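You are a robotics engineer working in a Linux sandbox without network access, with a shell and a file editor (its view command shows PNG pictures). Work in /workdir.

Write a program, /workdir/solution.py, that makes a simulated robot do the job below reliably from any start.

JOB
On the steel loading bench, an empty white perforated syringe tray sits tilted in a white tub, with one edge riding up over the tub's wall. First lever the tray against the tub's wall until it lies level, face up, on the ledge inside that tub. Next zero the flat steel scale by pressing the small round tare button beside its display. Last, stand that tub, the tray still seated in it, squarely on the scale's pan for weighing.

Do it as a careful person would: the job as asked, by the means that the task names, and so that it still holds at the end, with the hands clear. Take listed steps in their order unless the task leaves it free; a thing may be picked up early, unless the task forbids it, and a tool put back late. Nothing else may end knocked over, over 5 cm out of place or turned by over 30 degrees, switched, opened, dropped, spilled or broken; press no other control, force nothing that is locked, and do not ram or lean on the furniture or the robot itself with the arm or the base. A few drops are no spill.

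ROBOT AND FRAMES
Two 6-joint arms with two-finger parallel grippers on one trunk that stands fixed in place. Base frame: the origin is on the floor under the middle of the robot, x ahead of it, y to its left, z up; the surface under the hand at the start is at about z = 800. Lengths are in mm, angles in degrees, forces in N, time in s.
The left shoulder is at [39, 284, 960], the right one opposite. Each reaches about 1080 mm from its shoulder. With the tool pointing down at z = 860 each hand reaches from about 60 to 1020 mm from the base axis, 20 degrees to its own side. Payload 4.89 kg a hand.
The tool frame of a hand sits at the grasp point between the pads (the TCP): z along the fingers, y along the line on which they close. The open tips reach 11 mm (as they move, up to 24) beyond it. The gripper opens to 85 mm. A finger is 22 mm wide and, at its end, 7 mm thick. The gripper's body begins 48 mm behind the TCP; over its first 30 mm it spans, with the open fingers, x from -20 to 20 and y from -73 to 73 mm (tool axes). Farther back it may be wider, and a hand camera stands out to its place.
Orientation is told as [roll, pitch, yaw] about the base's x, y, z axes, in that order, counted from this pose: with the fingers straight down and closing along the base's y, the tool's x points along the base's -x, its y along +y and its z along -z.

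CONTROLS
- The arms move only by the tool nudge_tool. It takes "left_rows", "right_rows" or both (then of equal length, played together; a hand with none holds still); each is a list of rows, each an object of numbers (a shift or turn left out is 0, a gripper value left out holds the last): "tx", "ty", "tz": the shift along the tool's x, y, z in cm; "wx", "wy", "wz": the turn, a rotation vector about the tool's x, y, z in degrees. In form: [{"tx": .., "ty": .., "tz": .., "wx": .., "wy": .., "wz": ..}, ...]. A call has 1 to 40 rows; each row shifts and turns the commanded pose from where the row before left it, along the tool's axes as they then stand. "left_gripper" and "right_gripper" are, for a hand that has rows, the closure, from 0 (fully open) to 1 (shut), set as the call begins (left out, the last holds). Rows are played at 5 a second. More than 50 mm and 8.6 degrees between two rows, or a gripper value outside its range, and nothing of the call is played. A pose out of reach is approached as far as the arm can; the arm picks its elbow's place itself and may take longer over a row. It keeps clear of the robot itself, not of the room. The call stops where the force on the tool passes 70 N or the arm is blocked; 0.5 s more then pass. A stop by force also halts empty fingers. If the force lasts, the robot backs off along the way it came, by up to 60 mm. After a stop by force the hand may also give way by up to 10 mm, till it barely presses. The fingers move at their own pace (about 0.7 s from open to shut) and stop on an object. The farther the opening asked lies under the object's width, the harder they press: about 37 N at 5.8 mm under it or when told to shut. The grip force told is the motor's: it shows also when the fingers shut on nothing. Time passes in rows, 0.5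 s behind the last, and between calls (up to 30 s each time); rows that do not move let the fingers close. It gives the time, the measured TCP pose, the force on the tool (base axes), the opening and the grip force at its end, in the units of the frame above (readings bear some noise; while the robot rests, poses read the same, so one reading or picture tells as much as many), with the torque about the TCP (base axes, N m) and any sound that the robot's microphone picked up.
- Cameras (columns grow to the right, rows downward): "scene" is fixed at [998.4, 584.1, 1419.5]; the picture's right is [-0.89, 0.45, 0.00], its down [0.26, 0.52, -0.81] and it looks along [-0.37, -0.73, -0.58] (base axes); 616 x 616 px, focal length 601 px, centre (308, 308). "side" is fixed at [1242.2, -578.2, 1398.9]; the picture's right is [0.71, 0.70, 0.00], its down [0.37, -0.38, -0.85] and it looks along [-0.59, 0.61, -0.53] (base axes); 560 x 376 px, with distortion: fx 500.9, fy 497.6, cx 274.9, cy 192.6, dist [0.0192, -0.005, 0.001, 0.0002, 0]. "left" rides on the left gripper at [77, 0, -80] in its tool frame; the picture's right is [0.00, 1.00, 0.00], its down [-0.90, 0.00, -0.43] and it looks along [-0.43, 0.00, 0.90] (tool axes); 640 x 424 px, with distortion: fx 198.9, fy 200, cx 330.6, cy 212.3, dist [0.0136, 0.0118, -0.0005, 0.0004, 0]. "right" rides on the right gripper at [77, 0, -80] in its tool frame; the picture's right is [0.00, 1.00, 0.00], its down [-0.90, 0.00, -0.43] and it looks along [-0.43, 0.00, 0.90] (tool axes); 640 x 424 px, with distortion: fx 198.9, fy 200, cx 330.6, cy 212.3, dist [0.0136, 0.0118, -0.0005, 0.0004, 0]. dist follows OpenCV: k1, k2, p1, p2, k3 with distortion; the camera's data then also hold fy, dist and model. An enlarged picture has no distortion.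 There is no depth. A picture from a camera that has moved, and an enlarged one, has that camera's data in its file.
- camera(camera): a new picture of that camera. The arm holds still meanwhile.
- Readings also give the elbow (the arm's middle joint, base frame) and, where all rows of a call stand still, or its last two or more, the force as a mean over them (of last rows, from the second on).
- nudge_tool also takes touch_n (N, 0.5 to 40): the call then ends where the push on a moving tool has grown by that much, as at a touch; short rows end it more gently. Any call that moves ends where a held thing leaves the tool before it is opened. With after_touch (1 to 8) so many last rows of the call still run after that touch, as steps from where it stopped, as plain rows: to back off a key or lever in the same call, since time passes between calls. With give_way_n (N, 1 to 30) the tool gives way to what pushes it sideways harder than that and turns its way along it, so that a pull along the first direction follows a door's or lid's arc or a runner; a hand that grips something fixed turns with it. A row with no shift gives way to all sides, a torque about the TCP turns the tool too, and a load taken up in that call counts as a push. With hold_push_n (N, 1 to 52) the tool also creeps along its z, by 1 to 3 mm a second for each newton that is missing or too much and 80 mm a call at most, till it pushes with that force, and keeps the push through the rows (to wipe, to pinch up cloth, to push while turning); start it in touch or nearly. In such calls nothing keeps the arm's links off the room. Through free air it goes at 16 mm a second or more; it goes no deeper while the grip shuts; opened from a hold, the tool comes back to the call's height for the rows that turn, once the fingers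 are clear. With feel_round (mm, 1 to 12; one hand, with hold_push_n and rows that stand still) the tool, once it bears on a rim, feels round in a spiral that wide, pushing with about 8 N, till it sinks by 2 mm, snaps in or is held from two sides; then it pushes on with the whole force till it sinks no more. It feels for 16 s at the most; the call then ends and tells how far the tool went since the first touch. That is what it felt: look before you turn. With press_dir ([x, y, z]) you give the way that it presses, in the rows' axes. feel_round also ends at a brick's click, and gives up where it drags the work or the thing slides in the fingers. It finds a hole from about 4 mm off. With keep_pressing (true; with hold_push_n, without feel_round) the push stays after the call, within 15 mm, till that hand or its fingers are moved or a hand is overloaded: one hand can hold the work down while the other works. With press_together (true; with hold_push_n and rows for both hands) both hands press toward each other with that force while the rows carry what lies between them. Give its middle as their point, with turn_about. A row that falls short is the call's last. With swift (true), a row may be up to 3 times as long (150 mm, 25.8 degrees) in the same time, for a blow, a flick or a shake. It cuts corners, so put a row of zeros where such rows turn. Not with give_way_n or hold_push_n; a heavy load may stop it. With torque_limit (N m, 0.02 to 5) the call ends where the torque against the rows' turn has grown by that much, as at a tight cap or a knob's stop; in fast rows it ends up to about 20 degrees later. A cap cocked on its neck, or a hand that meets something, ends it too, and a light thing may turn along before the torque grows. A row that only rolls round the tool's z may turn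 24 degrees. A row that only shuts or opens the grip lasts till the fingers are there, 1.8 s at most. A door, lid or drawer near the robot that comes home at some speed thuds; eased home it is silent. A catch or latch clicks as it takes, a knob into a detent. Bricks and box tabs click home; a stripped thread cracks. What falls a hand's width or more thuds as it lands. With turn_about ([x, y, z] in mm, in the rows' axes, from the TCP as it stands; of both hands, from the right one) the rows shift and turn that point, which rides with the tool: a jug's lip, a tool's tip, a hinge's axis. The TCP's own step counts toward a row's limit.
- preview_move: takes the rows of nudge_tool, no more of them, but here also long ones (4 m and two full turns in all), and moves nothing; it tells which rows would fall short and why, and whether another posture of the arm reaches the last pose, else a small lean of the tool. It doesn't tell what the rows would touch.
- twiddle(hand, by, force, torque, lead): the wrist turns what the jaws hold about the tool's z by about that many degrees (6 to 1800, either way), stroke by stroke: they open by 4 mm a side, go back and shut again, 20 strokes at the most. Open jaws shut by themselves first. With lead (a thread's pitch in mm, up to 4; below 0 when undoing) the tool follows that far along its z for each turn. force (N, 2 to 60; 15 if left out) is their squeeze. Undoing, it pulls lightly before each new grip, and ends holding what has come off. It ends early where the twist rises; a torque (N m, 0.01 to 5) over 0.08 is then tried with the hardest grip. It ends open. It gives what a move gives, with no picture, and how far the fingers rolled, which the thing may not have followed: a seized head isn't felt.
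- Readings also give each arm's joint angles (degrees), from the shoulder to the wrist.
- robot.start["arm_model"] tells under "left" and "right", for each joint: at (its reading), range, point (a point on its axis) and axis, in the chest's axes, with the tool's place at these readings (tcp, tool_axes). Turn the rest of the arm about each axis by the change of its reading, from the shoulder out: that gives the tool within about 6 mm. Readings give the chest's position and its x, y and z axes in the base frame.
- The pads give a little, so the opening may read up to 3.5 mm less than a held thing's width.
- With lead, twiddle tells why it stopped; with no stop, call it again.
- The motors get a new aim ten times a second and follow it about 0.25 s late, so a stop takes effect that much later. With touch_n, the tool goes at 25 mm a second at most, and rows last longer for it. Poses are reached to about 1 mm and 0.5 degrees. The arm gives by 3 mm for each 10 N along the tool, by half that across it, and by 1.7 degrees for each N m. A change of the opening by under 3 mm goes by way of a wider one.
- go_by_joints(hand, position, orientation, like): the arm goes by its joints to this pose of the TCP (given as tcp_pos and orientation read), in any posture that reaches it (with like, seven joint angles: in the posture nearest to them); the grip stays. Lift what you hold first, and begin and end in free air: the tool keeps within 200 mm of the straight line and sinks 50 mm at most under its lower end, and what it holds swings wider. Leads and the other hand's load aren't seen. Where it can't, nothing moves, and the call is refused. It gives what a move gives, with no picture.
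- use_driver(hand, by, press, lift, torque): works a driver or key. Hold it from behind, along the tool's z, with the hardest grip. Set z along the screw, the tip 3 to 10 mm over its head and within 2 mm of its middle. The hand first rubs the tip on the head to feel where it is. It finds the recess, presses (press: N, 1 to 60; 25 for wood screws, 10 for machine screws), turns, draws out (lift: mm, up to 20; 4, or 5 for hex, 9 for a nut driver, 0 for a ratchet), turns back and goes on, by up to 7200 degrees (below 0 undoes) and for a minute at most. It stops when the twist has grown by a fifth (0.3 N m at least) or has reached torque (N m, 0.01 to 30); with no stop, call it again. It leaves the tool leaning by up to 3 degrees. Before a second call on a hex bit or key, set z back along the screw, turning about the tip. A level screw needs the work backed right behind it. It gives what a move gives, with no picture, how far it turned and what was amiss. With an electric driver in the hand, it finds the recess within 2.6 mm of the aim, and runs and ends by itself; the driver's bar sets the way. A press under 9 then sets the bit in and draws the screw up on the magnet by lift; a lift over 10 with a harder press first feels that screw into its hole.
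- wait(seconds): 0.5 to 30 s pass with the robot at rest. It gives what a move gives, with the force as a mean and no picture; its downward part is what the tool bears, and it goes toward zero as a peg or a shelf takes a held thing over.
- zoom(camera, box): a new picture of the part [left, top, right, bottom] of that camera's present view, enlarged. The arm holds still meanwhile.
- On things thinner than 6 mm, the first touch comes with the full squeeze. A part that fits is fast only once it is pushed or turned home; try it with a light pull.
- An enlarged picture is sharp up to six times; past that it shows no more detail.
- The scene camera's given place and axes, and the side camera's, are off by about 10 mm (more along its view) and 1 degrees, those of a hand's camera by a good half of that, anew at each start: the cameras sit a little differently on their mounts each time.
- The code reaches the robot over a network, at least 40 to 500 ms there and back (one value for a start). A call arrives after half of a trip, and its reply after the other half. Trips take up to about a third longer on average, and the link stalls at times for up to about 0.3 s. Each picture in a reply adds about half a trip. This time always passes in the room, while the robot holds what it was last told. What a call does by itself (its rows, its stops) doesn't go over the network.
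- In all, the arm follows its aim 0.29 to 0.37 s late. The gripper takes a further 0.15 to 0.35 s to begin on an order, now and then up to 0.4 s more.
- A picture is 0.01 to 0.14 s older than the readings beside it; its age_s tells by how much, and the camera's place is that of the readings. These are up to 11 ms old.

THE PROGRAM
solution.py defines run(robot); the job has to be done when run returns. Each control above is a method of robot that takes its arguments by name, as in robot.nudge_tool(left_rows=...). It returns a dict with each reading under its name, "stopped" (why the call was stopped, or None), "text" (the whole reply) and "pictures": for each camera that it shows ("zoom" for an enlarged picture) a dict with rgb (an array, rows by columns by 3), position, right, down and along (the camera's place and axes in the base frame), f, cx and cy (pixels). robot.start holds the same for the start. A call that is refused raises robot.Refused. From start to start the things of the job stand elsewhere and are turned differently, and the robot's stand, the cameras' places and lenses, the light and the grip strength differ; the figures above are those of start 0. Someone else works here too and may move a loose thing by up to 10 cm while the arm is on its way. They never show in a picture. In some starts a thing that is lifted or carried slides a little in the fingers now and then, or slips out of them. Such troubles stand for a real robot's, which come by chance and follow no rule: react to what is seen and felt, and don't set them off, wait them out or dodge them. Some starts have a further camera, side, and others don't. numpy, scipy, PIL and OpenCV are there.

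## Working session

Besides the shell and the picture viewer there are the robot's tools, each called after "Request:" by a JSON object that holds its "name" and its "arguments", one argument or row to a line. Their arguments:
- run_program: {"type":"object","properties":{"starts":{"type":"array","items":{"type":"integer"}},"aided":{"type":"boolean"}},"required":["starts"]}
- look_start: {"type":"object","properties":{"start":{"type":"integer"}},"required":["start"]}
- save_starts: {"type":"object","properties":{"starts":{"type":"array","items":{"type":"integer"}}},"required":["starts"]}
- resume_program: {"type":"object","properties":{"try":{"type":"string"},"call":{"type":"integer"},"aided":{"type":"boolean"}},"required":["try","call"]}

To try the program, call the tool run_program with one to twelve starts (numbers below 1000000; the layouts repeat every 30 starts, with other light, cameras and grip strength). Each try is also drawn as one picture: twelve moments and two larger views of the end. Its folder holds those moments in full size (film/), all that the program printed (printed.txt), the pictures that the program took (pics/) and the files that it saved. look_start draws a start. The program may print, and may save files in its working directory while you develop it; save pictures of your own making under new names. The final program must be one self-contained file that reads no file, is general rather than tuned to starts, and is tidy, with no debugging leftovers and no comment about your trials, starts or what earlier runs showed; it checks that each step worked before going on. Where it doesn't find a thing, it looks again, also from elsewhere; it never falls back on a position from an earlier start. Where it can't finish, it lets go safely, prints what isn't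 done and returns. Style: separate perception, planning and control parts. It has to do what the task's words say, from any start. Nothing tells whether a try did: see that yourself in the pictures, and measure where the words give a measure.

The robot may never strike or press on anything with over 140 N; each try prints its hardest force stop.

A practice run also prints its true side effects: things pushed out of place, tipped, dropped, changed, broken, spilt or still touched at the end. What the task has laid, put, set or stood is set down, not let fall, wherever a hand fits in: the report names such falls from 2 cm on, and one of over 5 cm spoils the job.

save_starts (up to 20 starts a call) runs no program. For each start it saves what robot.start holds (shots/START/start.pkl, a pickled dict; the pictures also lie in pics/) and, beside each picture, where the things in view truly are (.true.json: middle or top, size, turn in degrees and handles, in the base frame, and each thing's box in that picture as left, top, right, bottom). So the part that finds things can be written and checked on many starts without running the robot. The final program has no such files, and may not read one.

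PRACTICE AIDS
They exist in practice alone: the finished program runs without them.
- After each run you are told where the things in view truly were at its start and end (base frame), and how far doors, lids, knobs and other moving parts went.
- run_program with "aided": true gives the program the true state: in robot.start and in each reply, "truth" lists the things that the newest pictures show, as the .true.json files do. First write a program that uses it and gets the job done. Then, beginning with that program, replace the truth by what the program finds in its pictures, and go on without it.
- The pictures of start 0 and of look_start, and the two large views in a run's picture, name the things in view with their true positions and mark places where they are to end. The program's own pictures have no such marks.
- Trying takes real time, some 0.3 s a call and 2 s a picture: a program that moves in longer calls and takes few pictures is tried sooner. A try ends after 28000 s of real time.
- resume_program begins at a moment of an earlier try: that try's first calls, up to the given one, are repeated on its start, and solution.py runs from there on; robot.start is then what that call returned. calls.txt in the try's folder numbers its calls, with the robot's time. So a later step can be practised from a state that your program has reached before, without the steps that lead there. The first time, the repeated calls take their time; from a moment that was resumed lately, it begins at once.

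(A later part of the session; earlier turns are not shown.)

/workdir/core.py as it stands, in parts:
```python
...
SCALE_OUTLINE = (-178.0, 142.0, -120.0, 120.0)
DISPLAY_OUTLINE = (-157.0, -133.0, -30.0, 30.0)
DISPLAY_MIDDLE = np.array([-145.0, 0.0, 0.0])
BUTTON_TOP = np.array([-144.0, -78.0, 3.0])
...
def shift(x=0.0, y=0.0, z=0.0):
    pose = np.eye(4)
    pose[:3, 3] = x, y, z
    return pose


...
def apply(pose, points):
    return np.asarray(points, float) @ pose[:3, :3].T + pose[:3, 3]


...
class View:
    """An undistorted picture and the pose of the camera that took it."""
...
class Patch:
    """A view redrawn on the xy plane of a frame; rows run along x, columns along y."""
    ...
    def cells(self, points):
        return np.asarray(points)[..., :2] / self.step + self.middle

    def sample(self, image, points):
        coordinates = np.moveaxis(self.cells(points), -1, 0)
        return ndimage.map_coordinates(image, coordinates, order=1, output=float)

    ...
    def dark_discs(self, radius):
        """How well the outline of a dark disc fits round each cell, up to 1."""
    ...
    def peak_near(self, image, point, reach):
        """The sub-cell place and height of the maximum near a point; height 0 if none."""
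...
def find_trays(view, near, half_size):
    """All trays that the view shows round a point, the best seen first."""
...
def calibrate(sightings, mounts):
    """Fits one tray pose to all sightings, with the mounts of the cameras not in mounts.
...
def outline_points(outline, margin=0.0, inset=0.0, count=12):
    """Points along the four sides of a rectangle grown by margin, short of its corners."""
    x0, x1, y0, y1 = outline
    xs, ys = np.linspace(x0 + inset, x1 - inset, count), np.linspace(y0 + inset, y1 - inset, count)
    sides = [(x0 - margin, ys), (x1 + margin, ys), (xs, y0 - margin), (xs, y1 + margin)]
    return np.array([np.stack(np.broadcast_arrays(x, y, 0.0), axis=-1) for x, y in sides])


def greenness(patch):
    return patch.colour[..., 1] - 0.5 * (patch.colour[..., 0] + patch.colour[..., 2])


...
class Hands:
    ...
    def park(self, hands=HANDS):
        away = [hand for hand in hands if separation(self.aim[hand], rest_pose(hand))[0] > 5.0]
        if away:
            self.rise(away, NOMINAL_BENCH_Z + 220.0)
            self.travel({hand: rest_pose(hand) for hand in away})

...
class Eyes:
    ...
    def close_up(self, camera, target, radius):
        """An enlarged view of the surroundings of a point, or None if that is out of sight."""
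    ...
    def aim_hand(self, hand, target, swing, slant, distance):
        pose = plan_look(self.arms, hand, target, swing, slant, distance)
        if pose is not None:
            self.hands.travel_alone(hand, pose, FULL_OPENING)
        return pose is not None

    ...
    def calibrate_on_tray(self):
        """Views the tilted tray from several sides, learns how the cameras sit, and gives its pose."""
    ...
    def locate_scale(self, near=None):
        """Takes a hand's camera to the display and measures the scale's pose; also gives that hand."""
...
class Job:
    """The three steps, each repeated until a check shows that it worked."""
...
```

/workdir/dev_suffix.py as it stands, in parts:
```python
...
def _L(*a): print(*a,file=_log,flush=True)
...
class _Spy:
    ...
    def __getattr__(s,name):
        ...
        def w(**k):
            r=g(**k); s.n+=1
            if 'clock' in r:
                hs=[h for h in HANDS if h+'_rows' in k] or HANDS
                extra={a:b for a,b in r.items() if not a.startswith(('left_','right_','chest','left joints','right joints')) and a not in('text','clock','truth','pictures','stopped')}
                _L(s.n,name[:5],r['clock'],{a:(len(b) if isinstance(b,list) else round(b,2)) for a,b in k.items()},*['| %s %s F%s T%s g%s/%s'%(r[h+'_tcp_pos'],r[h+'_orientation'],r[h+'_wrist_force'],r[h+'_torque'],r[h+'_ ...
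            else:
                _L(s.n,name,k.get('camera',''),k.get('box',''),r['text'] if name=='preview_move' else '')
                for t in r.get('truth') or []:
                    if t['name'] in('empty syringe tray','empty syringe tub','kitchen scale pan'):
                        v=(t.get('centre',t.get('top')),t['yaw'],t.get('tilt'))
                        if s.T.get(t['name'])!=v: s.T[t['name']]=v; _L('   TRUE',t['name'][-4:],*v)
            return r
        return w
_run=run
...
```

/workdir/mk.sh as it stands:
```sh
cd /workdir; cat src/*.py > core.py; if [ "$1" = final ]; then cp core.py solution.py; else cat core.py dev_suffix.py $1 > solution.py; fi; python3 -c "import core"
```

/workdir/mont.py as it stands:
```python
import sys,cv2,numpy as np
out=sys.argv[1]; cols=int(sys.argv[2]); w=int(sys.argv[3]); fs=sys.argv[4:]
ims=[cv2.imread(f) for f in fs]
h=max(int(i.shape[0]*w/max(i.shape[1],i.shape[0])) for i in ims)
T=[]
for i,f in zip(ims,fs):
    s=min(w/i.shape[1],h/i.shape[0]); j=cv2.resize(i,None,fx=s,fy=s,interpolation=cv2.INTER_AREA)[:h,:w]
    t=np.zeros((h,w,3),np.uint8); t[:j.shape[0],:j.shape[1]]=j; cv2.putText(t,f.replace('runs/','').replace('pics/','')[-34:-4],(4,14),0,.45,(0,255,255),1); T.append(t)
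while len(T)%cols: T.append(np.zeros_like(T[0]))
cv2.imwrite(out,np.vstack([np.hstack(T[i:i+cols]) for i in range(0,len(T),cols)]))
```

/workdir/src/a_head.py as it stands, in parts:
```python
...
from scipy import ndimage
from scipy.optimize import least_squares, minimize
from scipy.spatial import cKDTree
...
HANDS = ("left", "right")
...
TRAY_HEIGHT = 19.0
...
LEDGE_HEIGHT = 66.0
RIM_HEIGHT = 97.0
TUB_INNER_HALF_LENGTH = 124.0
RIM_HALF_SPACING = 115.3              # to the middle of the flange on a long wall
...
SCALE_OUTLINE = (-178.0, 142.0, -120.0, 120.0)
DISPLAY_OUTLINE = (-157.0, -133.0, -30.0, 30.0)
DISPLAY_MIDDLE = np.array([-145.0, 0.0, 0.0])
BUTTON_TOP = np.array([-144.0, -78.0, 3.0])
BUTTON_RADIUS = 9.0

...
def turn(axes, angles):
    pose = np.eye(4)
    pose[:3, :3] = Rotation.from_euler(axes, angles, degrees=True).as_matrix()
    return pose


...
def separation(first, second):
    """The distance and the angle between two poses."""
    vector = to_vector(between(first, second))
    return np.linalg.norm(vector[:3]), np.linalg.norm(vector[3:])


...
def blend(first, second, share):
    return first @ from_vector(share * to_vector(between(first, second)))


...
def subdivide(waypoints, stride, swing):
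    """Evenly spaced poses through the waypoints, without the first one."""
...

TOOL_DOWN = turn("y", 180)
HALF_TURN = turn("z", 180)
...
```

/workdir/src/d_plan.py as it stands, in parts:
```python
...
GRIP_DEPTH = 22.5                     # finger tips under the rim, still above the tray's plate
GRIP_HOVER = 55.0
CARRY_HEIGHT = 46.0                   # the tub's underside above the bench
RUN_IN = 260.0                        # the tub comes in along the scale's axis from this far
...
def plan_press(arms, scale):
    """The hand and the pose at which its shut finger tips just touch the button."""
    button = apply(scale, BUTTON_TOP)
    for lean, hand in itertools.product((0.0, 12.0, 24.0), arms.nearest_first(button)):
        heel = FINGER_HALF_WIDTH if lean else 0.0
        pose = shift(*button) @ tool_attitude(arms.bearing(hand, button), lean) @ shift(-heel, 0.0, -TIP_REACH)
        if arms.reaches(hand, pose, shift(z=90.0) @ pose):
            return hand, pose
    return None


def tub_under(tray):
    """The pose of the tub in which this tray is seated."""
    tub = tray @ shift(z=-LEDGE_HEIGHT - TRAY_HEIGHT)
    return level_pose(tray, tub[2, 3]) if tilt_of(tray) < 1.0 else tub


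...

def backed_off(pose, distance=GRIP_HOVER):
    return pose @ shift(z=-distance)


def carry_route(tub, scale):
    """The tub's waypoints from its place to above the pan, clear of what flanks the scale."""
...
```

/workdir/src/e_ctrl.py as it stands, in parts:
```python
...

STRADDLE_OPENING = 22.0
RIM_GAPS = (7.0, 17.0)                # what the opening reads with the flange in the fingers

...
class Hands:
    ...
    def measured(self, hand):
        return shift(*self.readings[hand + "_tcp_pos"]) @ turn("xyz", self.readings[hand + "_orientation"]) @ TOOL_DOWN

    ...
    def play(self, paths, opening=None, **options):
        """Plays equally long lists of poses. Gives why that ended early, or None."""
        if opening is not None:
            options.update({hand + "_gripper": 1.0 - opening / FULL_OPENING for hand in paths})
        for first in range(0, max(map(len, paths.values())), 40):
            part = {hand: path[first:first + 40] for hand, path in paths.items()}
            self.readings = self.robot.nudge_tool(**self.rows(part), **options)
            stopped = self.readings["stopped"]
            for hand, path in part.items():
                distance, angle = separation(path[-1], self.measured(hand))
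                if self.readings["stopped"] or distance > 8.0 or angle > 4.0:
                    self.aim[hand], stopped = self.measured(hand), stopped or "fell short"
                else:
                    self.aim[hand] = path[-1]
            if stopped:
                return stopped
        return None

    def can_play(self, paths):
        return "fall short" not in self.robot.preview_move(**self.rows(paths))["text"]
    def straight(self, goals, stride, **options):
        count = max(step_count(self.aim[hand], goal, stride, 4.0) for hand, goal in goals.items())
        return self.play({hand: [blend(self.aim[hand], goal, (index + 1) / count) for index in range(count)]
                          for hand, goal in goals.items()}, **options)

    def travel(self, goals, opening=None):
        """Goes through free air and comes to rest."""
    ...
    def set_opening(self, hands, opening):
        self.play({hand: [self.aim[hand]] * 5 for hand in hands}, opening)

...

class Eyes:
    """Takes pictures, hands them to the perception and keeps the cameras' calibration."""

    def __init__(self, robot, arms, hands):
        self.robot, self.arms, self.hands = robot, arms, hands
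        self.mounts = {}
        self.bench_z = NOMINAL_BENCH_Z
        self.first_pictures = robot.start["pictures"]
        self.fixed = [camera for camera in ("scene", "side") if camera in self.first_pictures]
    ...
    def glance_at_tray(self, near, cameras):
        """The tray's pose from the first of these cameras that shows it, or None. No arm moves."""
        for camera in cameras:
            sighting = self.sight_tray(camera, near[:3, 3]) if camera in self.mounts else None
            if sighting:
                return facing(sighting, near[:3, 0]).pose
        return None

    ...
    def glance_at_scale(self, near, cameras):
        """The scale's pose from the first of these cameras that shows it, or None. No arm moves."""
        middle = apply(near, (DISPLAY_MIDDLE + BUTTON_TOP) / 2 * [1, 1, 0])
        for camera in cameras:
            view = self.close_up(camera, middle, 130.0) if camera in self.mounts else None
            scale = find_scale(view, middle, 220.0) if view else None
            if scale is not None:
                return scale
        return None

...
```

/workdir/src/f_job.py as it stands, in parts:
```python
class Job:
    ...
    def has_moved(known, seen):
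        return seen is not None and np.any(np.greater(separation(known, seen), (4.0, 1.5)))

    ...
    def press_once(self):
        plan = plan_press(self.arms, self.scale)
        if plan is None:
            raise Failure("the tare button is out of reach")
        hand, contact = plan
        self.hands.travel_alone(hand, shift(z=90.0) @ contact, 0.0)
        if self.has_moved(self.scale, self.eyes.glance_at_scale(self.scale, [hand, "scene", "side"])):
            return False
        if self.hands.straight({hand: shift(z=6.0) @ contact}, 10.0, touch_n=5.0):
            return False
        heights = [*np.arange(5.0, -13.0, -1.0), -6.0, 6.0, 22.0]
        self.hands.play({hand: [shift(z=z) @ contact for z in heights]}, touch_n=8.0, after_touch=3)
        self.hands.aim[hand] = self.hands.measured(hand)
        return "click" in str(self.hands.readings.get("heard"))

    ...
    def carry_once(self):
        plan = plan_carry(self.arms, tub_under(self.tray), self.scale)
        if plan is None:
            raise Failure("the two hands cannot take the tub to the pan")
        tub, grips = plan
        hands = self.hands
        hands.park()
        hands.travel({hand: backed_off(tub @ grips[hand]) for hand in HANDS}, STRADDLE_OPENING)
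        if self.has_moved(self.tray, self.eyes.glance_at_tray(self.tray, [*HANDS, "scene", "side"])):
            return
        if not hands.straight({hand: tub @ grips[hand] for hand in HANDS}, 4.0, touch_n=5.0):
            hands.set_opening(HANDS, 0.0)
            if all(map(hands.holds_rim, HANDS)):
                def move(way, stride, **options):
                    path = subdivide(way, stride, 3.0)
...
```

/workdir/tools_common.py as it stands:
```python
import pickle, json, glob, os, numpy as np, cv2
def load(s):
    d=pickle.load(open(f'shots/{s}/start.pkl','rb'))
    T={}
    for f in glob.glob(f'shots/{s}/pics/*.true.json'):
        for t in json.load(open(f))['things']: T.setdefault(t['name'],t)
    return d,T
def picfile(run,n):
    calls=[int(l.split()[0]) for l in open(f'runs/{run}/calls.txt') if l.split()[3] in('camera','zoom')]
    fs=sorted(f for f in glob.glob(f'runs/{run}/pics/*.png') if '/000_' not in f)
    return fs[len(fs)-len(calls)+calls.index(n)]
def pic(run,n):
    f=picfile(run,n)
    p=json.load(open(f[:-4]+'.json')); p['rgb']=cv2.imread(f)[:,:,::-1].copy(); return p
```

```bash
cd /workdir && cat > lg.sh <<'E'
sed 's/ T\[[^]]*\]//g; s/_rows//g; s/_gripper/G/g; s/, / /g; s/[{}'"'"']//g' runs/$1/log.txt | cut -c1-${2:-230}
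E
sh lg.sh 011_start12 | head -95 | grep -v zoom
```

```text
1 camera scene  
   TRUE tray [500.0 -230.0 900.0] 58.0 12
   TRUE  tub [547.0 -154.0 848.0] 58.0 0
   TRUE  pan [988.0 170.0 818.0] -90.0 None
  > search_tilted_tray  = [489.6 -207.1 911.0 y57.6 t11.2]
2 nudge 3.4 right: 10 | [419.6 -560.2 1131.0] [0.1 -0.1 0.0] F[0.3 -0.4 0.2] g85.1/0.0  
3 nudge 6.3 left: 11 leftG: 0.0 | [459.1 -165.0 1089.4] [0.1 -23.4 -55.6] F[0.2 -0.3 -0.5] g85.3/0.1  
  > sight_tray left = S(left,160,[500.6 -223.7 912.1 y-121.6 t11.1])
  > sight_tray scene = S(scene,160,[489.5 -207.1 911.0 y57.5 t11.2])
  > sight_tray side = S(side,160,[503.0 -218.1 907.8 y-121.9 t11.7])
7 nudge 11.8 left: 19 | [420.8 558.1 1128.0] [0.1 -0.1 -0.1] F[-0.2 0.4 -0.4] g85.3/0.1  
8 nudge 14.7 right: 11 rightG: 0.0 | [419.4 -183.0 1082.5] [-0.2 -30.7 -18.6] F[0.9 -0.4 -0.6] g85.1/0.0  
  > sight_tray right = S(right,160,[506.3 -229.2 906.4 y58.3 t11.8])
10 nudge 17.4 right: 8 rightG: 0.0 | [500.9 -277.3 1096.9] [-0.1 -13.6 18.2] F[0.2 0.1 -0.5] g85.1/0.1  
  > sight_tray right = S(right,160,[505.3 -225.7 904.8 y58.3 t11.8])
12 nudge 19.4 right: 5 rightG: 0.0 | [442.5 -158.1 1096.7] [0.1 -13.6 34.5] F[0.4 0.2 0.3] g85.1/0.0  
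  > sight_tray right = S(right,159,[504.8 -224.7 905.0 y58.3 t11.9])
14 nudge 22.0 right: 8 rightG: 0.0 | [465.7 -276.9 1081.3] [-0.2 -30.6 71.2] F[0.2 -0.4 -0.5] g85.1/0.0  
  > sight_tray right = S(right,160,[502.2 -222.2 906.9 y-121.7 t11.8])
  > calibrate  = ([500.8 -227.5 908.5 y-121.7 t11.7] left:[0.3 -2.2 4.5 y-0.3 t0.5] right:[-0.9 -2.1 -5.8 y0.1 t0.2] scene:[6.2 1.4 3.9 y-0.1 t1.5] side:[-4.3 1.3 -4.6 y-0.3 t0.2] 0.20)
  > calibrate_on_tray  = [500.8 -227.5 908.5 y-121.7 t11.7]
16 nudge 24.5 right: 7 rightG: 1.0 | [437.7 -331.5 992.4] [0.0 0.1 58.4] F[0.5 0.9 0.6] g0.0/23.2  
  > sight_tray scene = S(scene,160,[500.8 -227.5 908.5 y58.3 t11.7])
18 nudge 27.4 right: 9 touch_n: 5.0 | [437.9 -330.0 947.1] [0.0 0.1 58.4] F[0.0 -0.8 0.4] g0.0/23.3  
19 nudge 34.6 right: 32 touch_n: 10.0 | [488.4 -248.4 928.0] [0.0 0.1 58.4] F[-0.2 0.5 0.0] g0.0/23.6  
20 nudge 35.9 right: 3 | [488.2 -248.3 991.1] [-0.1 0.0 58.4] F[0.8 0.4 -0.9] g0.0/23.8  
  > lever_once  = None
21 nudge 38.2 right: 8 rightG: 0.0 | [495.7 -178.2 1079.7] [0.0 -23.6 28.8] F[-0.6 0.1 -0.5] g85.3/0.1  
   TRUE tray [546.0 -156.0 875.0] 58.0 0
  > sight_tray right = S(right,156,[545.3 -155.6 884.5 y-121.7 t0.0])
  > seat_tray  = None
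23 camera scene  
  > spot_scale  = [988.6 166.9 817.6 y-2.0 t0.0]
24 nudge 42.6 right: 11 | [419.7 -561.5 1129.7] [0.0 0.1 0.2] F[0.7 -0.3 0.1] g85.3/0.1  
25 nudge 46.5 left: 16 leftG: 0.0 | [811.4 107.6 1032.1] [0.2 -13.6 -22.5] F[-0.6 -0.8 0.1] g85.3/0.0  
  > spot_scale  = [987.5 166.9 817.6 y-2.0 t0.0]
  > glance_at_scale (left) = [987.6 168.3 817.6 y-1.2 t0.0]
27 nudge 48.5 left: 5 leftG: 1.0 | [842.0 93.7 933.5] [0.1 -0.2 -22.5] F[0.0 0.3 0.5] g0.0/20.7  
  > spot_scale  = [988.0 166.3 817.6 y-2.0 t0.0]
  > glance_at_scale (left scene side) = [987.8 168.2 817.6 y-1.1 t0.0]
29 nudge 52.7 left: 9 touch_n: 5.0 | [842.8 93.4 850.8] [0.1 -0.3 -22.5] F[0.6 0.8 -0.5] g0.0/21.0  
30 nudge 57.5 left: 21 touch_n: 8.0 after_touch: 3 | [842.7 93.0 874.8] [0.1 -0.3 -22.5] F[-0.2 0.3 0.5] g0.0/21.7  EXTRA a touch in row 15; it went on from row 19:  heard: click
  > press_once  = True
31 nudge 59.2 left: 5 | [844.1 92.8 990.9] [0.1 -0.3 -22.5] F[0.0 -0.2 0.9] g0.0/21.1  
32 nudge 60.8 left: 4 leftG: 0.0 | [812.9 107.3 1032.7] [0.0 -13.3 -22.8] F[-0.1 -0.4 -0.7] g85.1/0.1  
  > spot_scale  = [988.0 166.3 817.6 y-2.0 t0.0]
  > glance_at_scale (left) = [987.9 168.1 817.6 y-1.2 t0.0]
  > display_reads_zero  = True
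  > tare_scale  = None
35 nudge 65.0 left: 16 | [419.9 560.9 1136.0] [0.2 0.1 -0.3] F[0.3 0.2 -0.1] g85.1/0.1  
36 nudge 67.9 right: 11 rightG: 0.0 | [492.5 -184.7 1069.9] [0.0 -23.4 28.8] F[-0.3 -0.2 -0.7] g85.3/0.0  
  > sight_tray right = S(right,155,[545.3 -155.5 884.5 y58.3 t0.0])
  > plan_carry  = ([545.3 -155.5 799.5 y58.3 t0.0] left:[0.0 115.3 100.4 y180.0 t166.0] right:[-45.0 -115.3 100.5 y180.0 t145.0])
38 nudge 71.2 right: 11 | [419.6 -562.7 1129.9] [-0.3 0.1 0.1] F[-0.1 -0.1 0.8] g85.3/0.0  
39 nudge 75.6 left: 18 right: 18 leftG: 0.74 rightG: 0.74 | [438.7 -101.7 954.6] [0.3 -14.0 58.1] F[-0.6 -0.6 -0.2] g22.3/0.1 | [602.3 -282.4 944.8] [0.1 -34.8 58.3] F[-1.0 0.2 -0.2] g22.4/0.1  
  > sight_tray left = S(left,145,[544.6 -155.6 885.0 y-121.7 t0.2])
41 nudge 79.5 left: 14 right: 14 touch_n: 5.0 | [444.8 -94.4 906.5] [0.3 -14.0 58.1] F[-0.2 0.0 -0.4] g22.3/0.0 | [617.9 -256.7 903.5] [0.1 -34.8 58.3] F[0.3 -0.5 -0.4] g22.4/0.1 STOP stopped in row 14 (right hand): the force on t
42 nudge 81.4 left: 6 right: 6 | [438.1 -106.6 960.0] [0.3 -14.0 58.1] F[0.1 -1.4 0.7] g22.3/0.1 | [600.8 -284.7 947.7] [0.1 -34.8 58.3] F[-0.6 -0.2 0.1] g22.4/0.0  
43 nudge 82.7 left: 3 right: 3 | [438.3 -106.5 1020.2] [0.2 -13.9 58.1] F[-0.6 0.2 1.1] g22.3/0.0 | [598.9 -283.3 1020.0] [0.1 -34.8 58.3] F[-0.4 -0.9 -0.1] g22.4/0.1  
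44 nudge 87.0 left: 18 right: 18 | [421.1 561.1 1127.4] [-0.4 0.0 -0.2] F[0.4 0.5 0.1] g22.3/0.0 | [418.6 -562.5 1129.4] [0.1 -0.4 0.2] F[-0.3 0.4 -0.8] g22.4/0.1  
  > carry_once  = None
45 nudge 89.9 right: 11 rightG: 0.0 | [493.4 -185.8 1073.7] [0.3 -23.7 28.7] F[-0.2 0.1 -0.6] g85.3/0.0  
  > sight_tray right = S(right,155,[546.1 -155.0 884.3 y-121.6 t0.0])
  > tub_is_on_pan  = False
  > plan_carry  = ([546.1 -155.0 799.3 y58.4 t0.0] left:[0.0 115.3 100.4 y180.0 t166.0] right:[-45.0 -115.3 100.5 y180.0 t145.0])
47 nudge 93.3 right: 11 | [418.7 -563.8 1126.1] [0.3 -0.2 0.4] F[0.1 -1.0 0.0] g85.3/0.1  
48 nudge 97.6 left: 18 right: 18 leftG: 0.74 rightG: 0.74 | [440.7 -106.2 954.5] [0.1 -13.7 58.2] F[-0.5 -0.2 -0.5] g22.3/0.0 | [601.8 -282.6 943.6] [-0.2 -35.3 58.7] F[-1.2 0.7 -0.2] g22.0/0.0  
  > sight_tray left = S(left,142,[545.0 -155.1 885.0 y-121.7 t0.2])
50 nudge 101.5 left: 14 right: 14 touch_n: 5.0 | [447.9 -95.8 904.3] [0.1 -13.6 58.2] F[0.5 -0.7 0.3] g22.3/0.0 | [620.1 -256.6 903.2] [-0.1 -35.3 58.6] F[-1.0 0.0 0.1] g22.0/0.1 STOP stopped in row 14 (right hand): the force on t
51 nudge 103.4 left: 6 right: 6 | [441.5 -106.6 959.2] [0.1 -13.6 58.2] F[-0.1 -0.6 0.5] g22.3/0.1 | [603.4 -283.6 947.5] [-0.2 -35.3 58.6] F[0.3 0.6 -0.8] g22.0/0.1  
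52 nudge 104.8 left: 3 right: 3 | [442.3 -106.8 1022.3] [0.1 -13.6 58.2] F[-0.1 -0.2 0.3] g22.3/0.0 | [600.9 -282.1 1020.7] [-0.2 -35.2 58.6] F[-0.3 -0.6 -1.1] g22.0/0.0  
53 nudge 109.1 left: 18 right: 18 | [418.5 559.4 1131.2] [0.0 -0.1 0.0] F[0.0 -0.8 -0.5] g22.3/0.0 | [418.7 -558.4 1131.0] [-0.2 -0.2 -0.1] F[0.7 0.5 0.1] g22.0/0.0  
  > carry_once  = None
54 nudge 112.0 right: 11 rightG: 0.0 | [491.4 -180.0 1068.4] [0.0 -23.2 28.4] F[0.1 0.1 -0.3] g85.4/0.0  
   TRUE tray [547.0 -155.0 875.0] 58.0 0
  > sight_tray right = S(right,155,[546.3 -154.3 884.3 y-121.6 t0.0])
  > tub_is_on_pan  = False
```

```bash
cd /workdir && grep -h STOP runs/011_start*/log.txt | sed 's/.*STOP//' | sort | uniq -c; sh lg.sh 011_start3 | grep -E "STOP|plan_carry" | head -4; python3 -c "
from tools_common import *
print(picfile('011_start12',37),picfile('011_start12',40))
import os
os.system('python3 mont.py tmp/m.png 2 800 %s %s'%(picfile('011_start12',37),picfile('011_start12',40)))"
```

```text
      3  stopped in row 14 (left hand): the force on the tool changed by as much as was asked; the commanded pose now lies on the row's line, as far along as the tool got EXTRA {'stopped in row 14 (left hand)': "the force on the tool changed by as much as was asked; the commanded pose now lies on the row's line, as far along as the tool got"}
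      9  stopped in row 14 (right hand): the force on the tool changed by as much as was asked; the commanded pose now lies on the row's line, as far along as the tool got EXTRA {'stopped in row 14 (right hand)': "the force on the tool changed by as much as was asked; the commanded pose now lies on the row's line, as far along as the tool got"}
  > plan_carry  = ([537.7 -228.7 800.0 y35.8 t0.0] left:[0.0 115.3 100.4 y180.0 t166.0] right:[-60.0 -115.3 100.5 y180.0 t145.0])
41 nudge 79.9 left: 14 right: 14 touch_n: 5.0 | [469.0 -135.9 903.7] [-0.2 -14.0 35.8] F[0.3 0.0 0.6] g21.4/0.0 | [554.4 -358.4 904.2] [0.2 -35.1 35.7] F[-0.3 0.2 -0.6] g22.4/0.0 STOP stopped in row 14 (left hand): the force on th
  > plan_carry  = ([537.6 -228.5 799.7 y35.8 t0.0] left:[0.0 115.3 100.4 y180.0 t166.0] right:[-60.0 -115.3 100.5 y180.0 t145.0])
50 nudge 101.9 left: 14 right: 14 touch_n: 5.0 | [469.4 -135.7 904.0] [0.5 -14.0 35.6] F[0.3 0.2 -0.5] g21.4/0.1 | [554.7 -359.1 903.7] [0.0 -35.1 35.8] F[-0.2 -0.2 -0.6] g22.4/0.0 STOP stopped in row 14 (left hand): the force on 
runs/011_start12/pics/046_zoom.png runs/011_start12/pics/050_zoom.png
```

View /workdir/tmp/m.png

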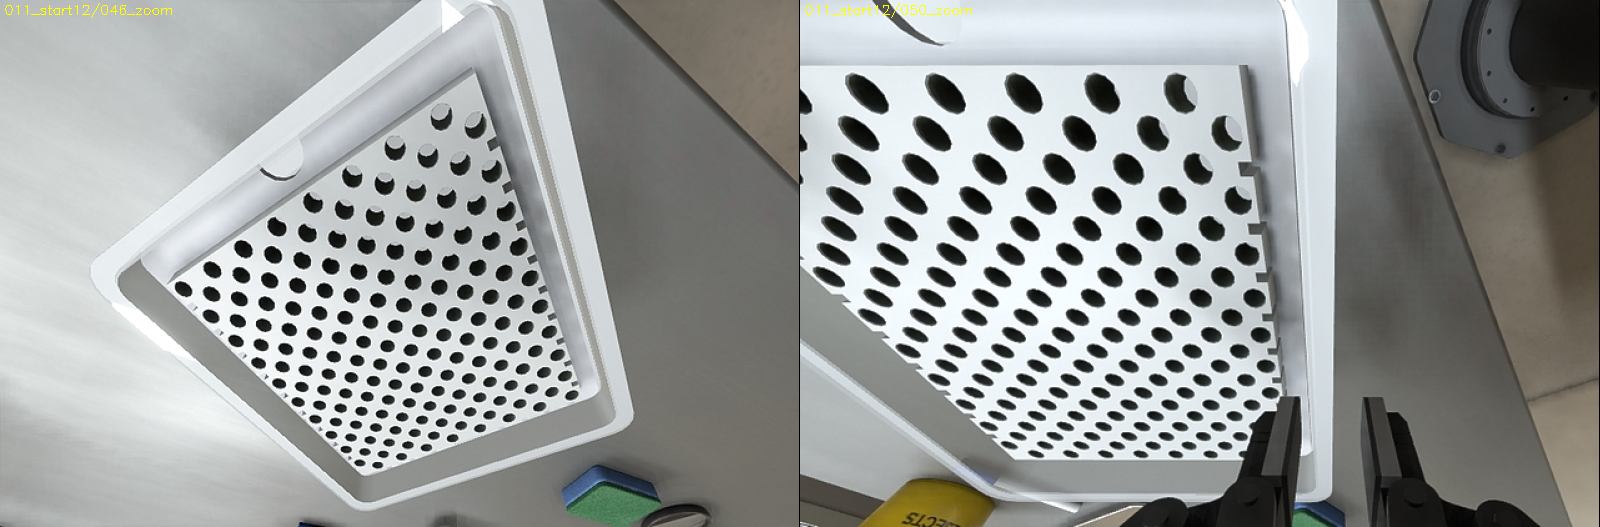

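```bash
cd /workdir && cat > t4.py <<'E'
from tools_common import *
from core import *
import re
np.set_printoptions(suppress=True,precision=2,linewidth=150)
ims=[]
for run,pan,tr in (('011_start12',(988,170,818),(500,-230,909)),('011_start3',(973,220,818),(608,-177,909))):
    S=[]
    for n,c in ((4,'left'),(9,'right'),(11,'right'),(13,'right'),(15,'right')):
        S.append(find_trays(View(c,pic(run,n),np.eye(4)),tr,250)[0])
    p,m,w=calibrate(S,{})
    for n in (26,):
        v=View('left',pic(run,n),m['left'])
        pose=shift(*pan)
        patch=Patch(v,pose@shift(*BUTTON_TOP),22.,0.4)
        c,fit=patch.peak_near(patch.dark_discs(9),np.zeros(3),6.); print(c,fit)
        P=Patch(v,pose@shift(*c)@shift(-110,-20),(80,120),0.25)
        im=np.clip(np.exp(P.colour)-20,0,255).astype(np.uint8)[:,:,::-1].copy()
        for o in (DISPLAY_OUTLINE,SCALE_OUTLINE):
            for q in outline_points(o,count=25).reshape(-1,3):
                r,cc=P.cells(q+[110,20,0]); cv2.circle(im,(int(round(cc)),int(round(r))),1,(0,0,255),-1)
        ims.append(im)
        g=greenness(P)
        xs=np.arange(-165,-125,.25); prof=[P.sample(P.grey,np.array([[x+110,y+20,0] for y in (-27,-25,-23,23,25,27)])).mean() for x in xs]
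        d=abs(np.gradient(ndimage.gaussian_filter1d(prof,2))); print('display x',xs[:80][np.argmax(d[:80])],xs[80:][np.argmax(d[80:])])
cv2.imwrite('tmp/m.png',np.hstack(ims))
E
python3 t4.py
```

```text
[-2.14  1.47  0.  ] 0.7154429
display x -154.5 -130.5
[-1.86  0.44  0.  ] 0.710788
display x -155.0 -130.0
```

View /workdir/tmp/m.png

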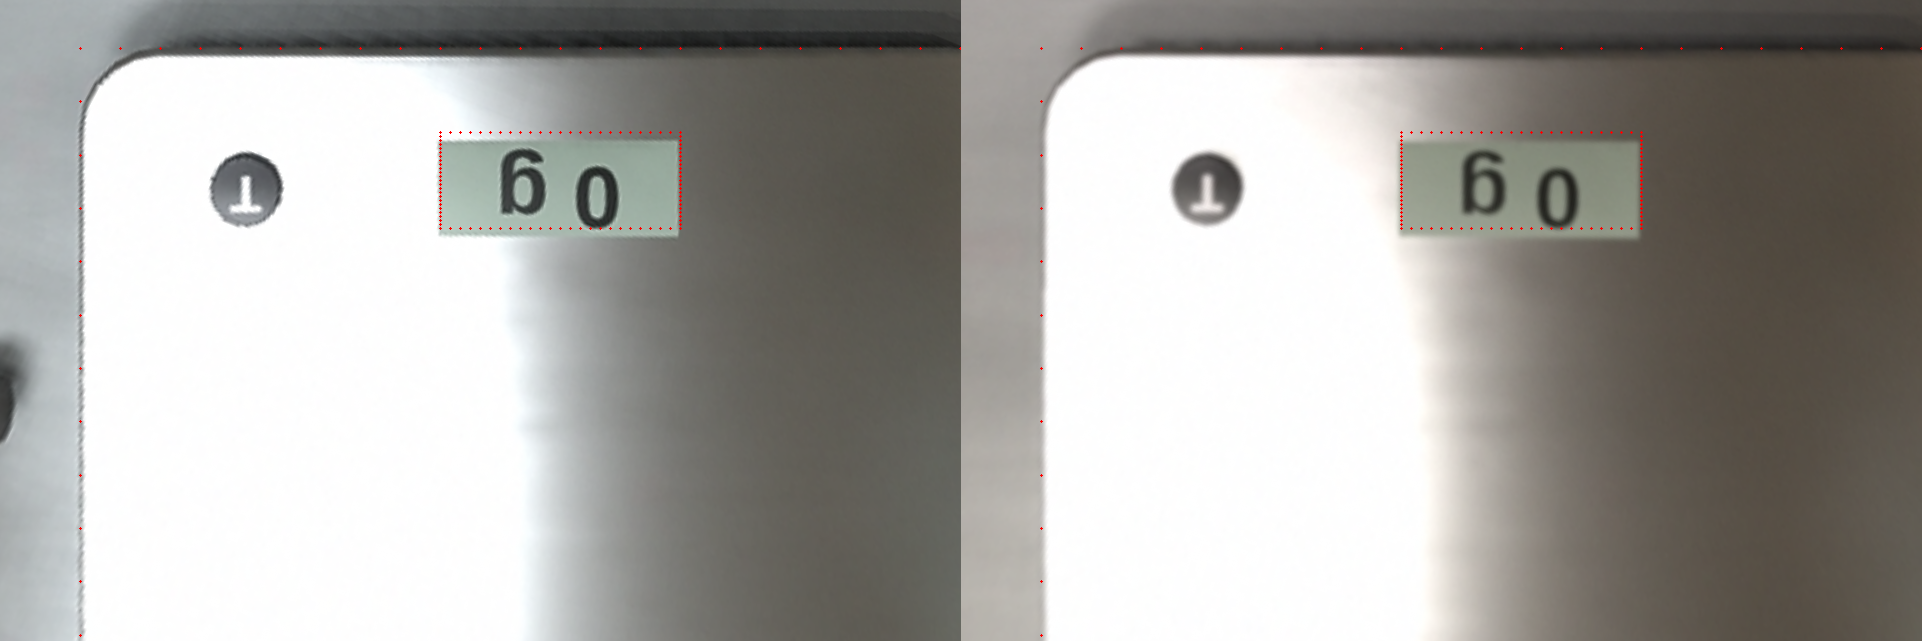

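```bash
cd /workdir && cat > x_sc.py <<'E'
def run(robot):
    import pickle
    job=Job(_Spy(robot)); e=job.eyes; h=job.hands
    e.calibrate_on_tray(); sc,hand=e.locate_scale(); V=[]
    mid=apply(sc,(DISPLAY_MIDDLE+BUTTON_TOP)/2)
    for hand,swing,slant in [('left',0,0),('left',0,25),('left',0,50),('left',-70,45),('right',70,45),('right',0,25)]:
        if e.aim_hand(hand,mid,swing,slant,280.): V.append(e.close_up(hand,mid,110))
    h.park()
    V+=[e.close_up(c,mid,110) for c in e.fixed]
    pickle.dump([v.__dict__ for v in V],open('V.pkl','wb'))
E
sh mk.sh x_sc.py
cat > t5.py <<'E'
from tools_common import *
from core import *
np.set_printoptions(suppress=True,precision=2,linewidth=170)
pose=shift(988,170,818); ims=[]; R=[];M=[]
for d in pickle.load(open('runs/012_start12/V.pkl','rb')):
    v=View.__new__(View); v.__dict__=d
    patch=Patch(v,pose@shift(*BUTTON_TOP[:2]),22.,0.4)
    c,fit=patch.peak_near(np.max([patch.dark_discs(9*s) for s in (.94,1,1.06)],axis=0),np.zeros(3),6.)
    P=Patch(v,pose@shift(-130,-40),(60,95),0.25)
    ims.append(np.clip(np.exp(P.colour)-20,0,255).astype(np.uint8)[::2,::2,::-1].copy())
    def edge(axis,c0,others):
        ts=np.arange(c0-4,c0+4,.25); pts=np.array([[[t,o,0] if axis==0 else [o,t,0] for o in others] for t in ts])+[130,40,0]
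        d=sum(abs(np.gradient(ndimage.gaussian_filter1d(P.sample(P.colour[...,k],pts),2,axis=0),axis=0)).mean(1) for k in range(3)); return ts[np.argmax(d)]
    ray=apply(pose,[-144,-40,0])-v.pose[:3,3]; ray/=-ray[2]
    m=np.r_[c[:2]+BUTTON_TOP[:2],edge(0,-156,(-27,-24,24,27)),edge(0,-132,(-27,-24,24,27)),edge(1,-30,(-150,-144,-138)),edge(1,30,(-150,-144,-138)),edge(0,-178,(-90,-70,-50,-30)),edge(1,-120,(-150,-130,-110))]
    print(v.camera,ray[:2],m); R.append(ray[:2]); M.append(m)
R=np.array(R);M=np.array(M)
for i,ax in enumerate((0,1,0,0,1,1,0,1)): print(i,np.polyfit(R[:,ax],M[:,i],1))
cv2.imwrite('tmp/m.png',np.vstack([np.hstack(ims[:4]),np.hstack((ims[4:]+ims)[:4])]))
E
```

```text
(no output)
```

Request:
{"name": "run_program", "arguments": {
  "starts": [12],
  "aided": true
}}

```text
start 12: the program ran to its end; ended at 58 s after 37 calls; force stops 0; side effects: none; picture: runs/012_start12/film.png
truly, at the start (base frame, mm): empty syringe tray middle [500.0, -230.0, 900.0], turned 58.0 degrees; seat of tub A438 top [547.0, -154.0, 866.0], turned 58.0 degrees; tare button middle [844.0, 92.0, 819.0], slid to -0.0 (shut 0.0, open 2.0); empty syringe tub middle [547.0, -154.0, 848.0], turned 58.0 degrees; kitchen scale pan top [988.0, 170.0, 818.0], turned -90.0 degrees; sponge middle [660.0, 200.0, 816.0]; magnifying glass middle [665.0, 395.0, 809.0], turned -85.0 degrees; batch card middle [780.0, 420.0, 800.0], turned -86.0 degrees
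truly, at the end (base frame, mm): empty syringe tray middle [500.0, -230.0, 900.0], turned 58.0 degrees; seat of tub A438 top [547.0, -154.0, 866.0], turned 58.0 degrees; tare button middle [844.0, 92.0, 819.0], slid to -0.0 (shut 0.0, open 2.0); empty syringe tub middle [547.0, -154.0, 848.0], turned 58.0 degrees; kitchen scale pan top [988.0, 170.0, 818.0], turned -90.0 degrees; tip cap middle [677.0, -584.0, 808.0], turned -87.0 degrees; tip cap middle [677.0, -611.0, 808.0], turned -92.0 degrees; tip cap middle [677.0, -675.0, 808.0], turned -94.0 degrees; sound sample syringe middle [711.0, -582.0, 809.0], turned -87.0 degrees; sound sample syringe middle [711.0, -612.0, 809.0], turned -92.0 degrees; steel sample dish middle [710.0, -630.0, 811.0], turned -90.0 degrees; sound sample syringe middle [711.0, -647.0, 809.0], turned -88.0 degrees; magnifying glass middle [665.0, 395.0, 809.0], turned -85.0 degrees
truly, parts that move: tare button slides from 0 (shut) to 2 (open) mm: -0 at the start, -0 to -0 on the way, -0 at the end; spray bottle trigger turns from 0 (shut) to 20 (open) degrees: -0 at the start, -0 to -0 on the way, -0 at the end
```

```bash
cd /workdir && ls runs/012_start12; python3 t5.py
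```

```text
V.pkl
calls.txt
film
film.png
log.txt
pics
printed.txt
solution.py
left [ 0.35 -0.14] [-144.11  -77.56 -156.25 -132.5   -29.5    31.75 -177.5  -118.25]
left [ 0.45 -0.18] [-144.34  -77.74 -156.5  -132.75  -29.75   31.75 -177.75 -118.25]
left [ 1.14 -0.43] [-143.52  -77.82 -156.25 -132.25  -29.5    30.75 -178.5  -117.75]
left [-0.   -1.01] [-144.58  -78.56 -156.5  -132.5   -30.     30.   -177.   -117.5 ]
right [0.33 0.96] [-144.41  -77.21 -156.5  -132.5   -29.75   30.5  -179.   -120.  ]
right [0.59 0.41] [-144.23  -77.23 -156.75 -132.5   -29.5    30.75 -180.5  -119.  ]
scene [-0.47 -0.17] [-144.13  -76.45 -156.   -132.    -28.5    31.5  -175.75 -117.  ]
side [-0.25  0.88] [-143.8   -75.96 -155.75 -131.5   -28.5    31.75 -177.   -119.25]
0 [   0.22 -144.2 ]
1 [  0.89 -77.35]
2 [  -0.33 -156.22]
3 [  -0.4  -132.21]
4 [  0.32 -29.39]
5 [ 0.27 31.08]
6 [  -2.04 -177.33]
7 [  -1.28 -118.32]
```

View /workdir/tmp/m.png

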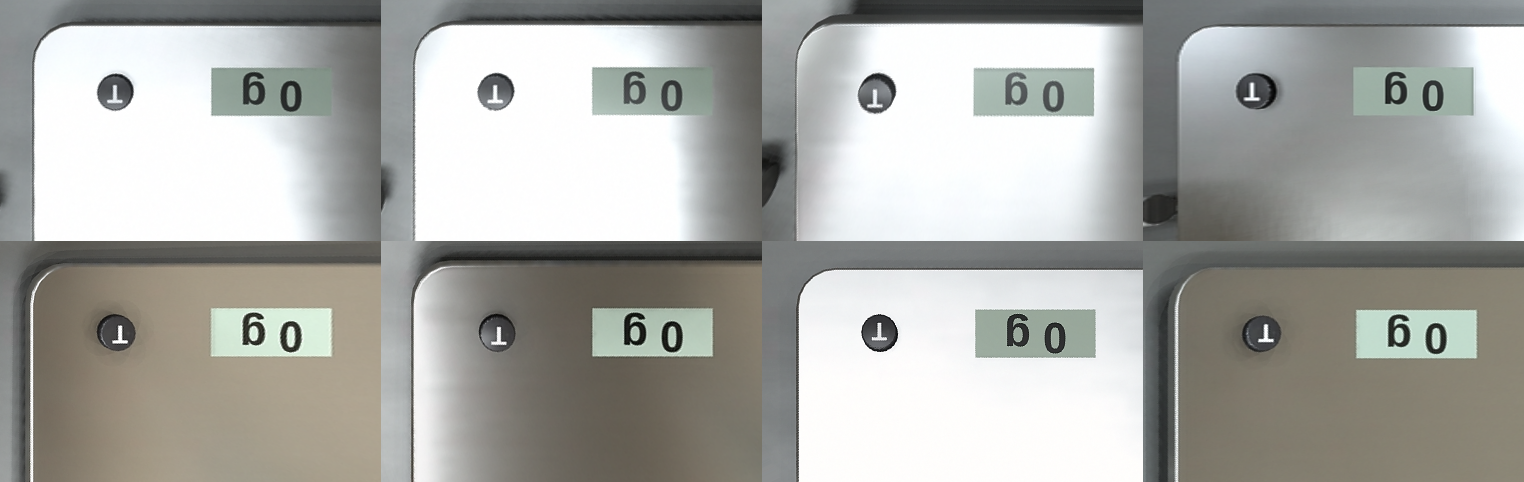

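```bash
cd /workdir && python3 - <<'E'
def sub(f,*pairs):
    s=open(f).read()
    for a,b in zip(pairs[::2],pairs[1::2]):
        assert s.count(a)==1,(f,a,s.count(a)); s=s.replace(a,b)
    open(f,'w').write(s)
open('edit.py','w').write('''def sub(f,*pairs):
    s=open(f).read()
    for a,b in zip(pairs[::2],pairs[1::2]):
        assert s.count(a)==1,(f,a,s.count(a)); s=s.replace(a,b)
    open(f,'w').write(s)
def cut(f,a,b,new):
    s=open(f).read(); i=s.index(a); j=s.index(b,i) if b else len(s)
    open(f,'w').write(s[:i]+new+s[j:])
''')
from edit import *
sub('src/a_head.py',"least_squares, minimize","least_squares","(-157.0, -133.0, -30.0, 30.0)","(-156.0, -132.0, -30.0, 30.0)","[-145.0, 0.0, 0.0]","[-144.0, 0.0, 0.0]",
"BUTTON_TOP = np.array([-144.0, -78.0, 3.0])\n","BUTTON = np.array([-144.0, -78.0, 0.0])\nBUTTON_HEIGHT = 3.0\n",
"RIM_HEIGHT = 97.0\n","SEATED_HEIGHT = LEDGE_HEIGHT + TRAY_HEIGHT\nRIM_HEIGHT = 97.0\n")
sub('src/d_plan.py',"button = apply(scale, BUTTON_TOP)","button = apply(scale @ shift(z=BUTTON_HEIGHT), BUTTON)","shift(z=-LEDGE_HEIGHT - TRAY_HEIGHT)","shift(z=-SEATED_HEIGHT)",
"GRIP_HOVER = 55.0\n","GRIP_ENTRY = 14.5                     # so much higher, the tips are above the tray's block\nGRIP_HOVER = 40.0\n",
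'''def backed_off(pose, distance=GRIP_HOVER):
    return pose @ shift(z=-distance)''','''def backed_off(grip):
    return shift(z=GRIP_ENTRY) @ grip @ shift(z=-GRIP_HOVER)''')
sub('src/e_ctrl.py',"(DISPLAY_MIDDLE + BUTTON_TOP) / 2 * [1, 1, 0]","(DISPLAY_MIDDLE + BUTTON) / 2")
for f in ('src/c_scale.py','src/e_ctrl.py'):
    s=open(f).read().replace('BUTTON_TOP[:2]','BUTTON').replace('BUTTON_TOP','BUTTON'); open(f,'w').write(s)
sub('src/a_head.py','''TOOL_DOWN = turn("y", 180)''','''def nearest_on_path(waypoints, pose):
    candidates = waypoints[:1] + subdivide(waypoints, 0.5, 0.2)
    return min(candidates, key=lambda candidate: np.linalg.norm(np.multiply(separation(candidate, pose), (1.0, 2.0))))


TOOL_DOWN = turn("y", 180)''')
sub('src/e_ctrl.py','STRADDLE_OPENING = 22.0\n','WIDE_STRADDLE = 32.0\nNARROW_STRADDLE = 17.0                # the inner finger fits between the wall and the tray\'s block\n')
cut('src/e_ctrl.py','''            stopped = self.readings["stopped"]
''','''            if stopped:
''','''            stopped = self.readings["stopped"]
            for hand, path in part.items():
                distance, angle = separation(path[-1], self.measured(hand))
                if self.readings["stopped"] or "after_touch" in options:
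                    self.aim[hand] = nearest_on_path([self.aim[hand], *path], self.measured(hand))
                elif distance > 10.0 or angle > 4.0:
                    self.aim[hand], stopped = self.measured(hand), "fell short"
                else:
                    self.aim[hand] = path[-1]
                if separation(self.aim[hand], self.measured(hand))[0] > 10.0:
                    self.aim[hand] = self.measured(hand)
''')
sub('src/e_ctrl.py','''class Eyes:''','''class Carrier:
    """Holds the tub by its two long walls and moves it as one body."""

    def __init__(self, hands, grips):
        self.hands, self.grips = hands, grips

    def pose(self):
        """Where the tub is, if it has not slid in the fingers."""
        return blend(*(self.hands.aim[hand] @ np.linalg.inv(self.grips[hand]) for hand in HANDS), 0.5)

    def holds(self):
        return all(map(self.hands.holds_rim, HANDS))

    def move(self, waypoints, stride, **options):
        path = subdivide([self.pose(), *waypoints], stride, 3.0) + waypoints[-1:]
        return self.hands.play({hand: [pose @ self.grips[hand] for pose in path] for hand in HANDS}, **options)

    def hover(self, tub):
        self.hands.park()
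        self.hands.travel({hand: backed_off(tub @ self.grips[hand]) for hand in HANDS}, WIDE_STRADDLE)

    def take(self, tub):
        """Straddles the walls, narrows the fingers so that they pass the tray's block, and grips."""
        if self.move([shift(z=GRIP_ENTRY) @ tub], 4.0, touch_n=5.0):
            return False
        self.hands.set_opening(HANDS, NARROW_STRADDLE)
        self.move([tub], 2.0, touch_n=5.0)
        self.hands.set_opening(HANDS, 0.0)
        return self.holds()

    def set_down(self, ground_z):
        """Lowers the tub until it bears on something, slowly as it nears this height."""
        for height, stride in ((ground_z + 8.0, 3.0), (ground_z - 12.0, 0.8)):
            drop = self.pose()[2, 3] - height
            if drop > 0.0 and self.move([shift(z=-drop) @ self.pose()], stride, touch_n=4.0):
                return

    def let_go(self, tub):
        depth = tub[2, 3] + GRIP_ENTRY - self.pose()[2, 3]
        if depth > 1.0:
            self.hands.set_opening(HANDS, NARROW_STRADDLE)
            self.move([shift(z=depth) @ self.pose()], 4.0)
            self.hands.set_opening(HANDS, WIDE_STRADDLE)
        self.hands.straight({hand: self.hands.aim[hand] @ shift(z=-GRIP_HOVER) for hand in HANDS}, 10.0)


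class Eyes:''')
sub('src/e_ctrl.py','''        if self.move([shift(z=GRIP_ENTRY) @ tub], 4.0, touch_n=5.0):''','''        if self.hands.straight({hand: shift(z=GRIP_ENTRY) @ tub @ self.grips[hand] for hand in HANDS}, 4.0, touch_n=5.0):''',
'''    def let_go(self, tub):
        depth = tub[2, 3] + GRIP_ENTRY - self.pose()[2, 3]
        if depth > 1.0:
            self.hands.set_opening(HANDS, NARROW_STRADDLE)
            self.move([shift(z=depth) @ self.pose()], 4.0)
            self.hands.set_opening(HANDS, WIDE_STRADDLE)
''','''    def let_go(self):
        self.hands.set_opening(HANDS, NARROW_STRADDLE)
        self.hands.straight({hand: shift(z=GRIP_ENTRY) @ self.hands.aim[hand] for hand in HANDS}, 4.0)
        self.hands.set_opening(HANDS, WIDE_STRADDLE)
''')
sub('src/f_job.py','''        heights = [*np.arange(5.0, -13.0, -1.0), -6.0, 6.0, 22.0]
        self.hands.play({hand: [shift(z=z) @ contact for z in heights]}, touch_n=8.0, after_touch=3)
        self.hands.aim[hand] = self.hands.measured(hand)
''','''        heights = [20.0, 15.0, 10.0, 7.0, *np.arange(5.0, -13.0, -1.0), -4.0, 8.0]
        self.hands.play({hand: [shift(z=z) @ contact for z in heights]}, touch_n=8.0, after_touch=2)
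''',"shift(z=6.0) @ contact}, 10.0","shift(z=25.0) @ contact}, 10.0")
cut('src/f_job.py','''        hands = self.hands
        hands.park()''',None,'''        carrier = Carrier(self.hands, grips)
        carrier.hover(tub)
        if self.has_moved(self.tray, self.eyes.glance_at_tray(self.tray, [*HANDS, "scene", "side"])):
            return
        if carrier.take(tub):
            ground_z = self.eyes.bench_z
            for index, waypoint in enumerate(carry_route(tub, self.scale)):
                if carrier.move([waypoint], 20.0 if index else 8.0) or not carrier.holds():
                    break
                for c in (*HANDS, "scene"):
                    self.eyes.glance_at_tray(waypoint @ shift(z=85), [c])
                if index == 1:
                    for c in (*HANDS, "scene", "side"):
                        self.eyes.glance_at_scale(self.scale, [c])
            else:
                ground_z = self.scale[2, 3]
            carrier.set_down(ground_z)
            self.tray = carrier.pose() @ shift(z=SEATED_HEIGHT)
        carrier.let_go()
        self.hands.park()


def run(robot):
    job = Job(robot)
    steps = {"seating the tray": job.seat_tray, "taring the scale": job.tare_scale,
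             "standing the tub on the pan": job.weigh_tub}
    for index, step in enumerate(steps.values()):
        try:
            step()
        except (Failure, robot.Refused) as trouble:
            print("Not done: %s; %s." % (", ".join(list(steps)[index:]), trouble))
            break
    job.hands.park()
''')
sub('dev_suffix.py','''                for t in r.get('truth') or []:
                    if t['name'] in('empty syringe tray','empty syringe tub','kitchen scale pan'):
                        v=(t.get('centre',t.get('top')),t['yaw'],t.get('tilt'))
                        if s.T.get(t['name'])!=v: s.T[t['name']]=v; _L('   TRUE',t['name'][-4:],*v)
''','''            for t in r.get('truth') or []:
                v=(t.get('centre',t.get('top')),t.get('yaw'),t.get('tilt')); o=s.T.get(t['name']); s.T[t['name']]=v
                if t['name'] in('empty syringe tray','empty syringe tub','kitchen scale pan'):
                    if o!=v: _L('   TRUE',t['name'][-4:],*v)
                elif o and v[0] and 'seat' not in t['name'] and 'syringe' not in t['name'] and 'cap' not in t['name'] and np.linalg.norm(np.subtract(o[0],v[0]))>2.5: _L('   OTHER',t['name'],o,v)
''',"'STOP '+r['stopped'] if","'STOP '+r['stopped'].replace('stopped in ','').replace('the force on the tool changed by as much as was asked','touch').split('; the commanded')[0] if","('left_','right_','chest',","('stopped','left_','right_','chest',")
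E
sh mk.sh
```

```text
(no output)
```

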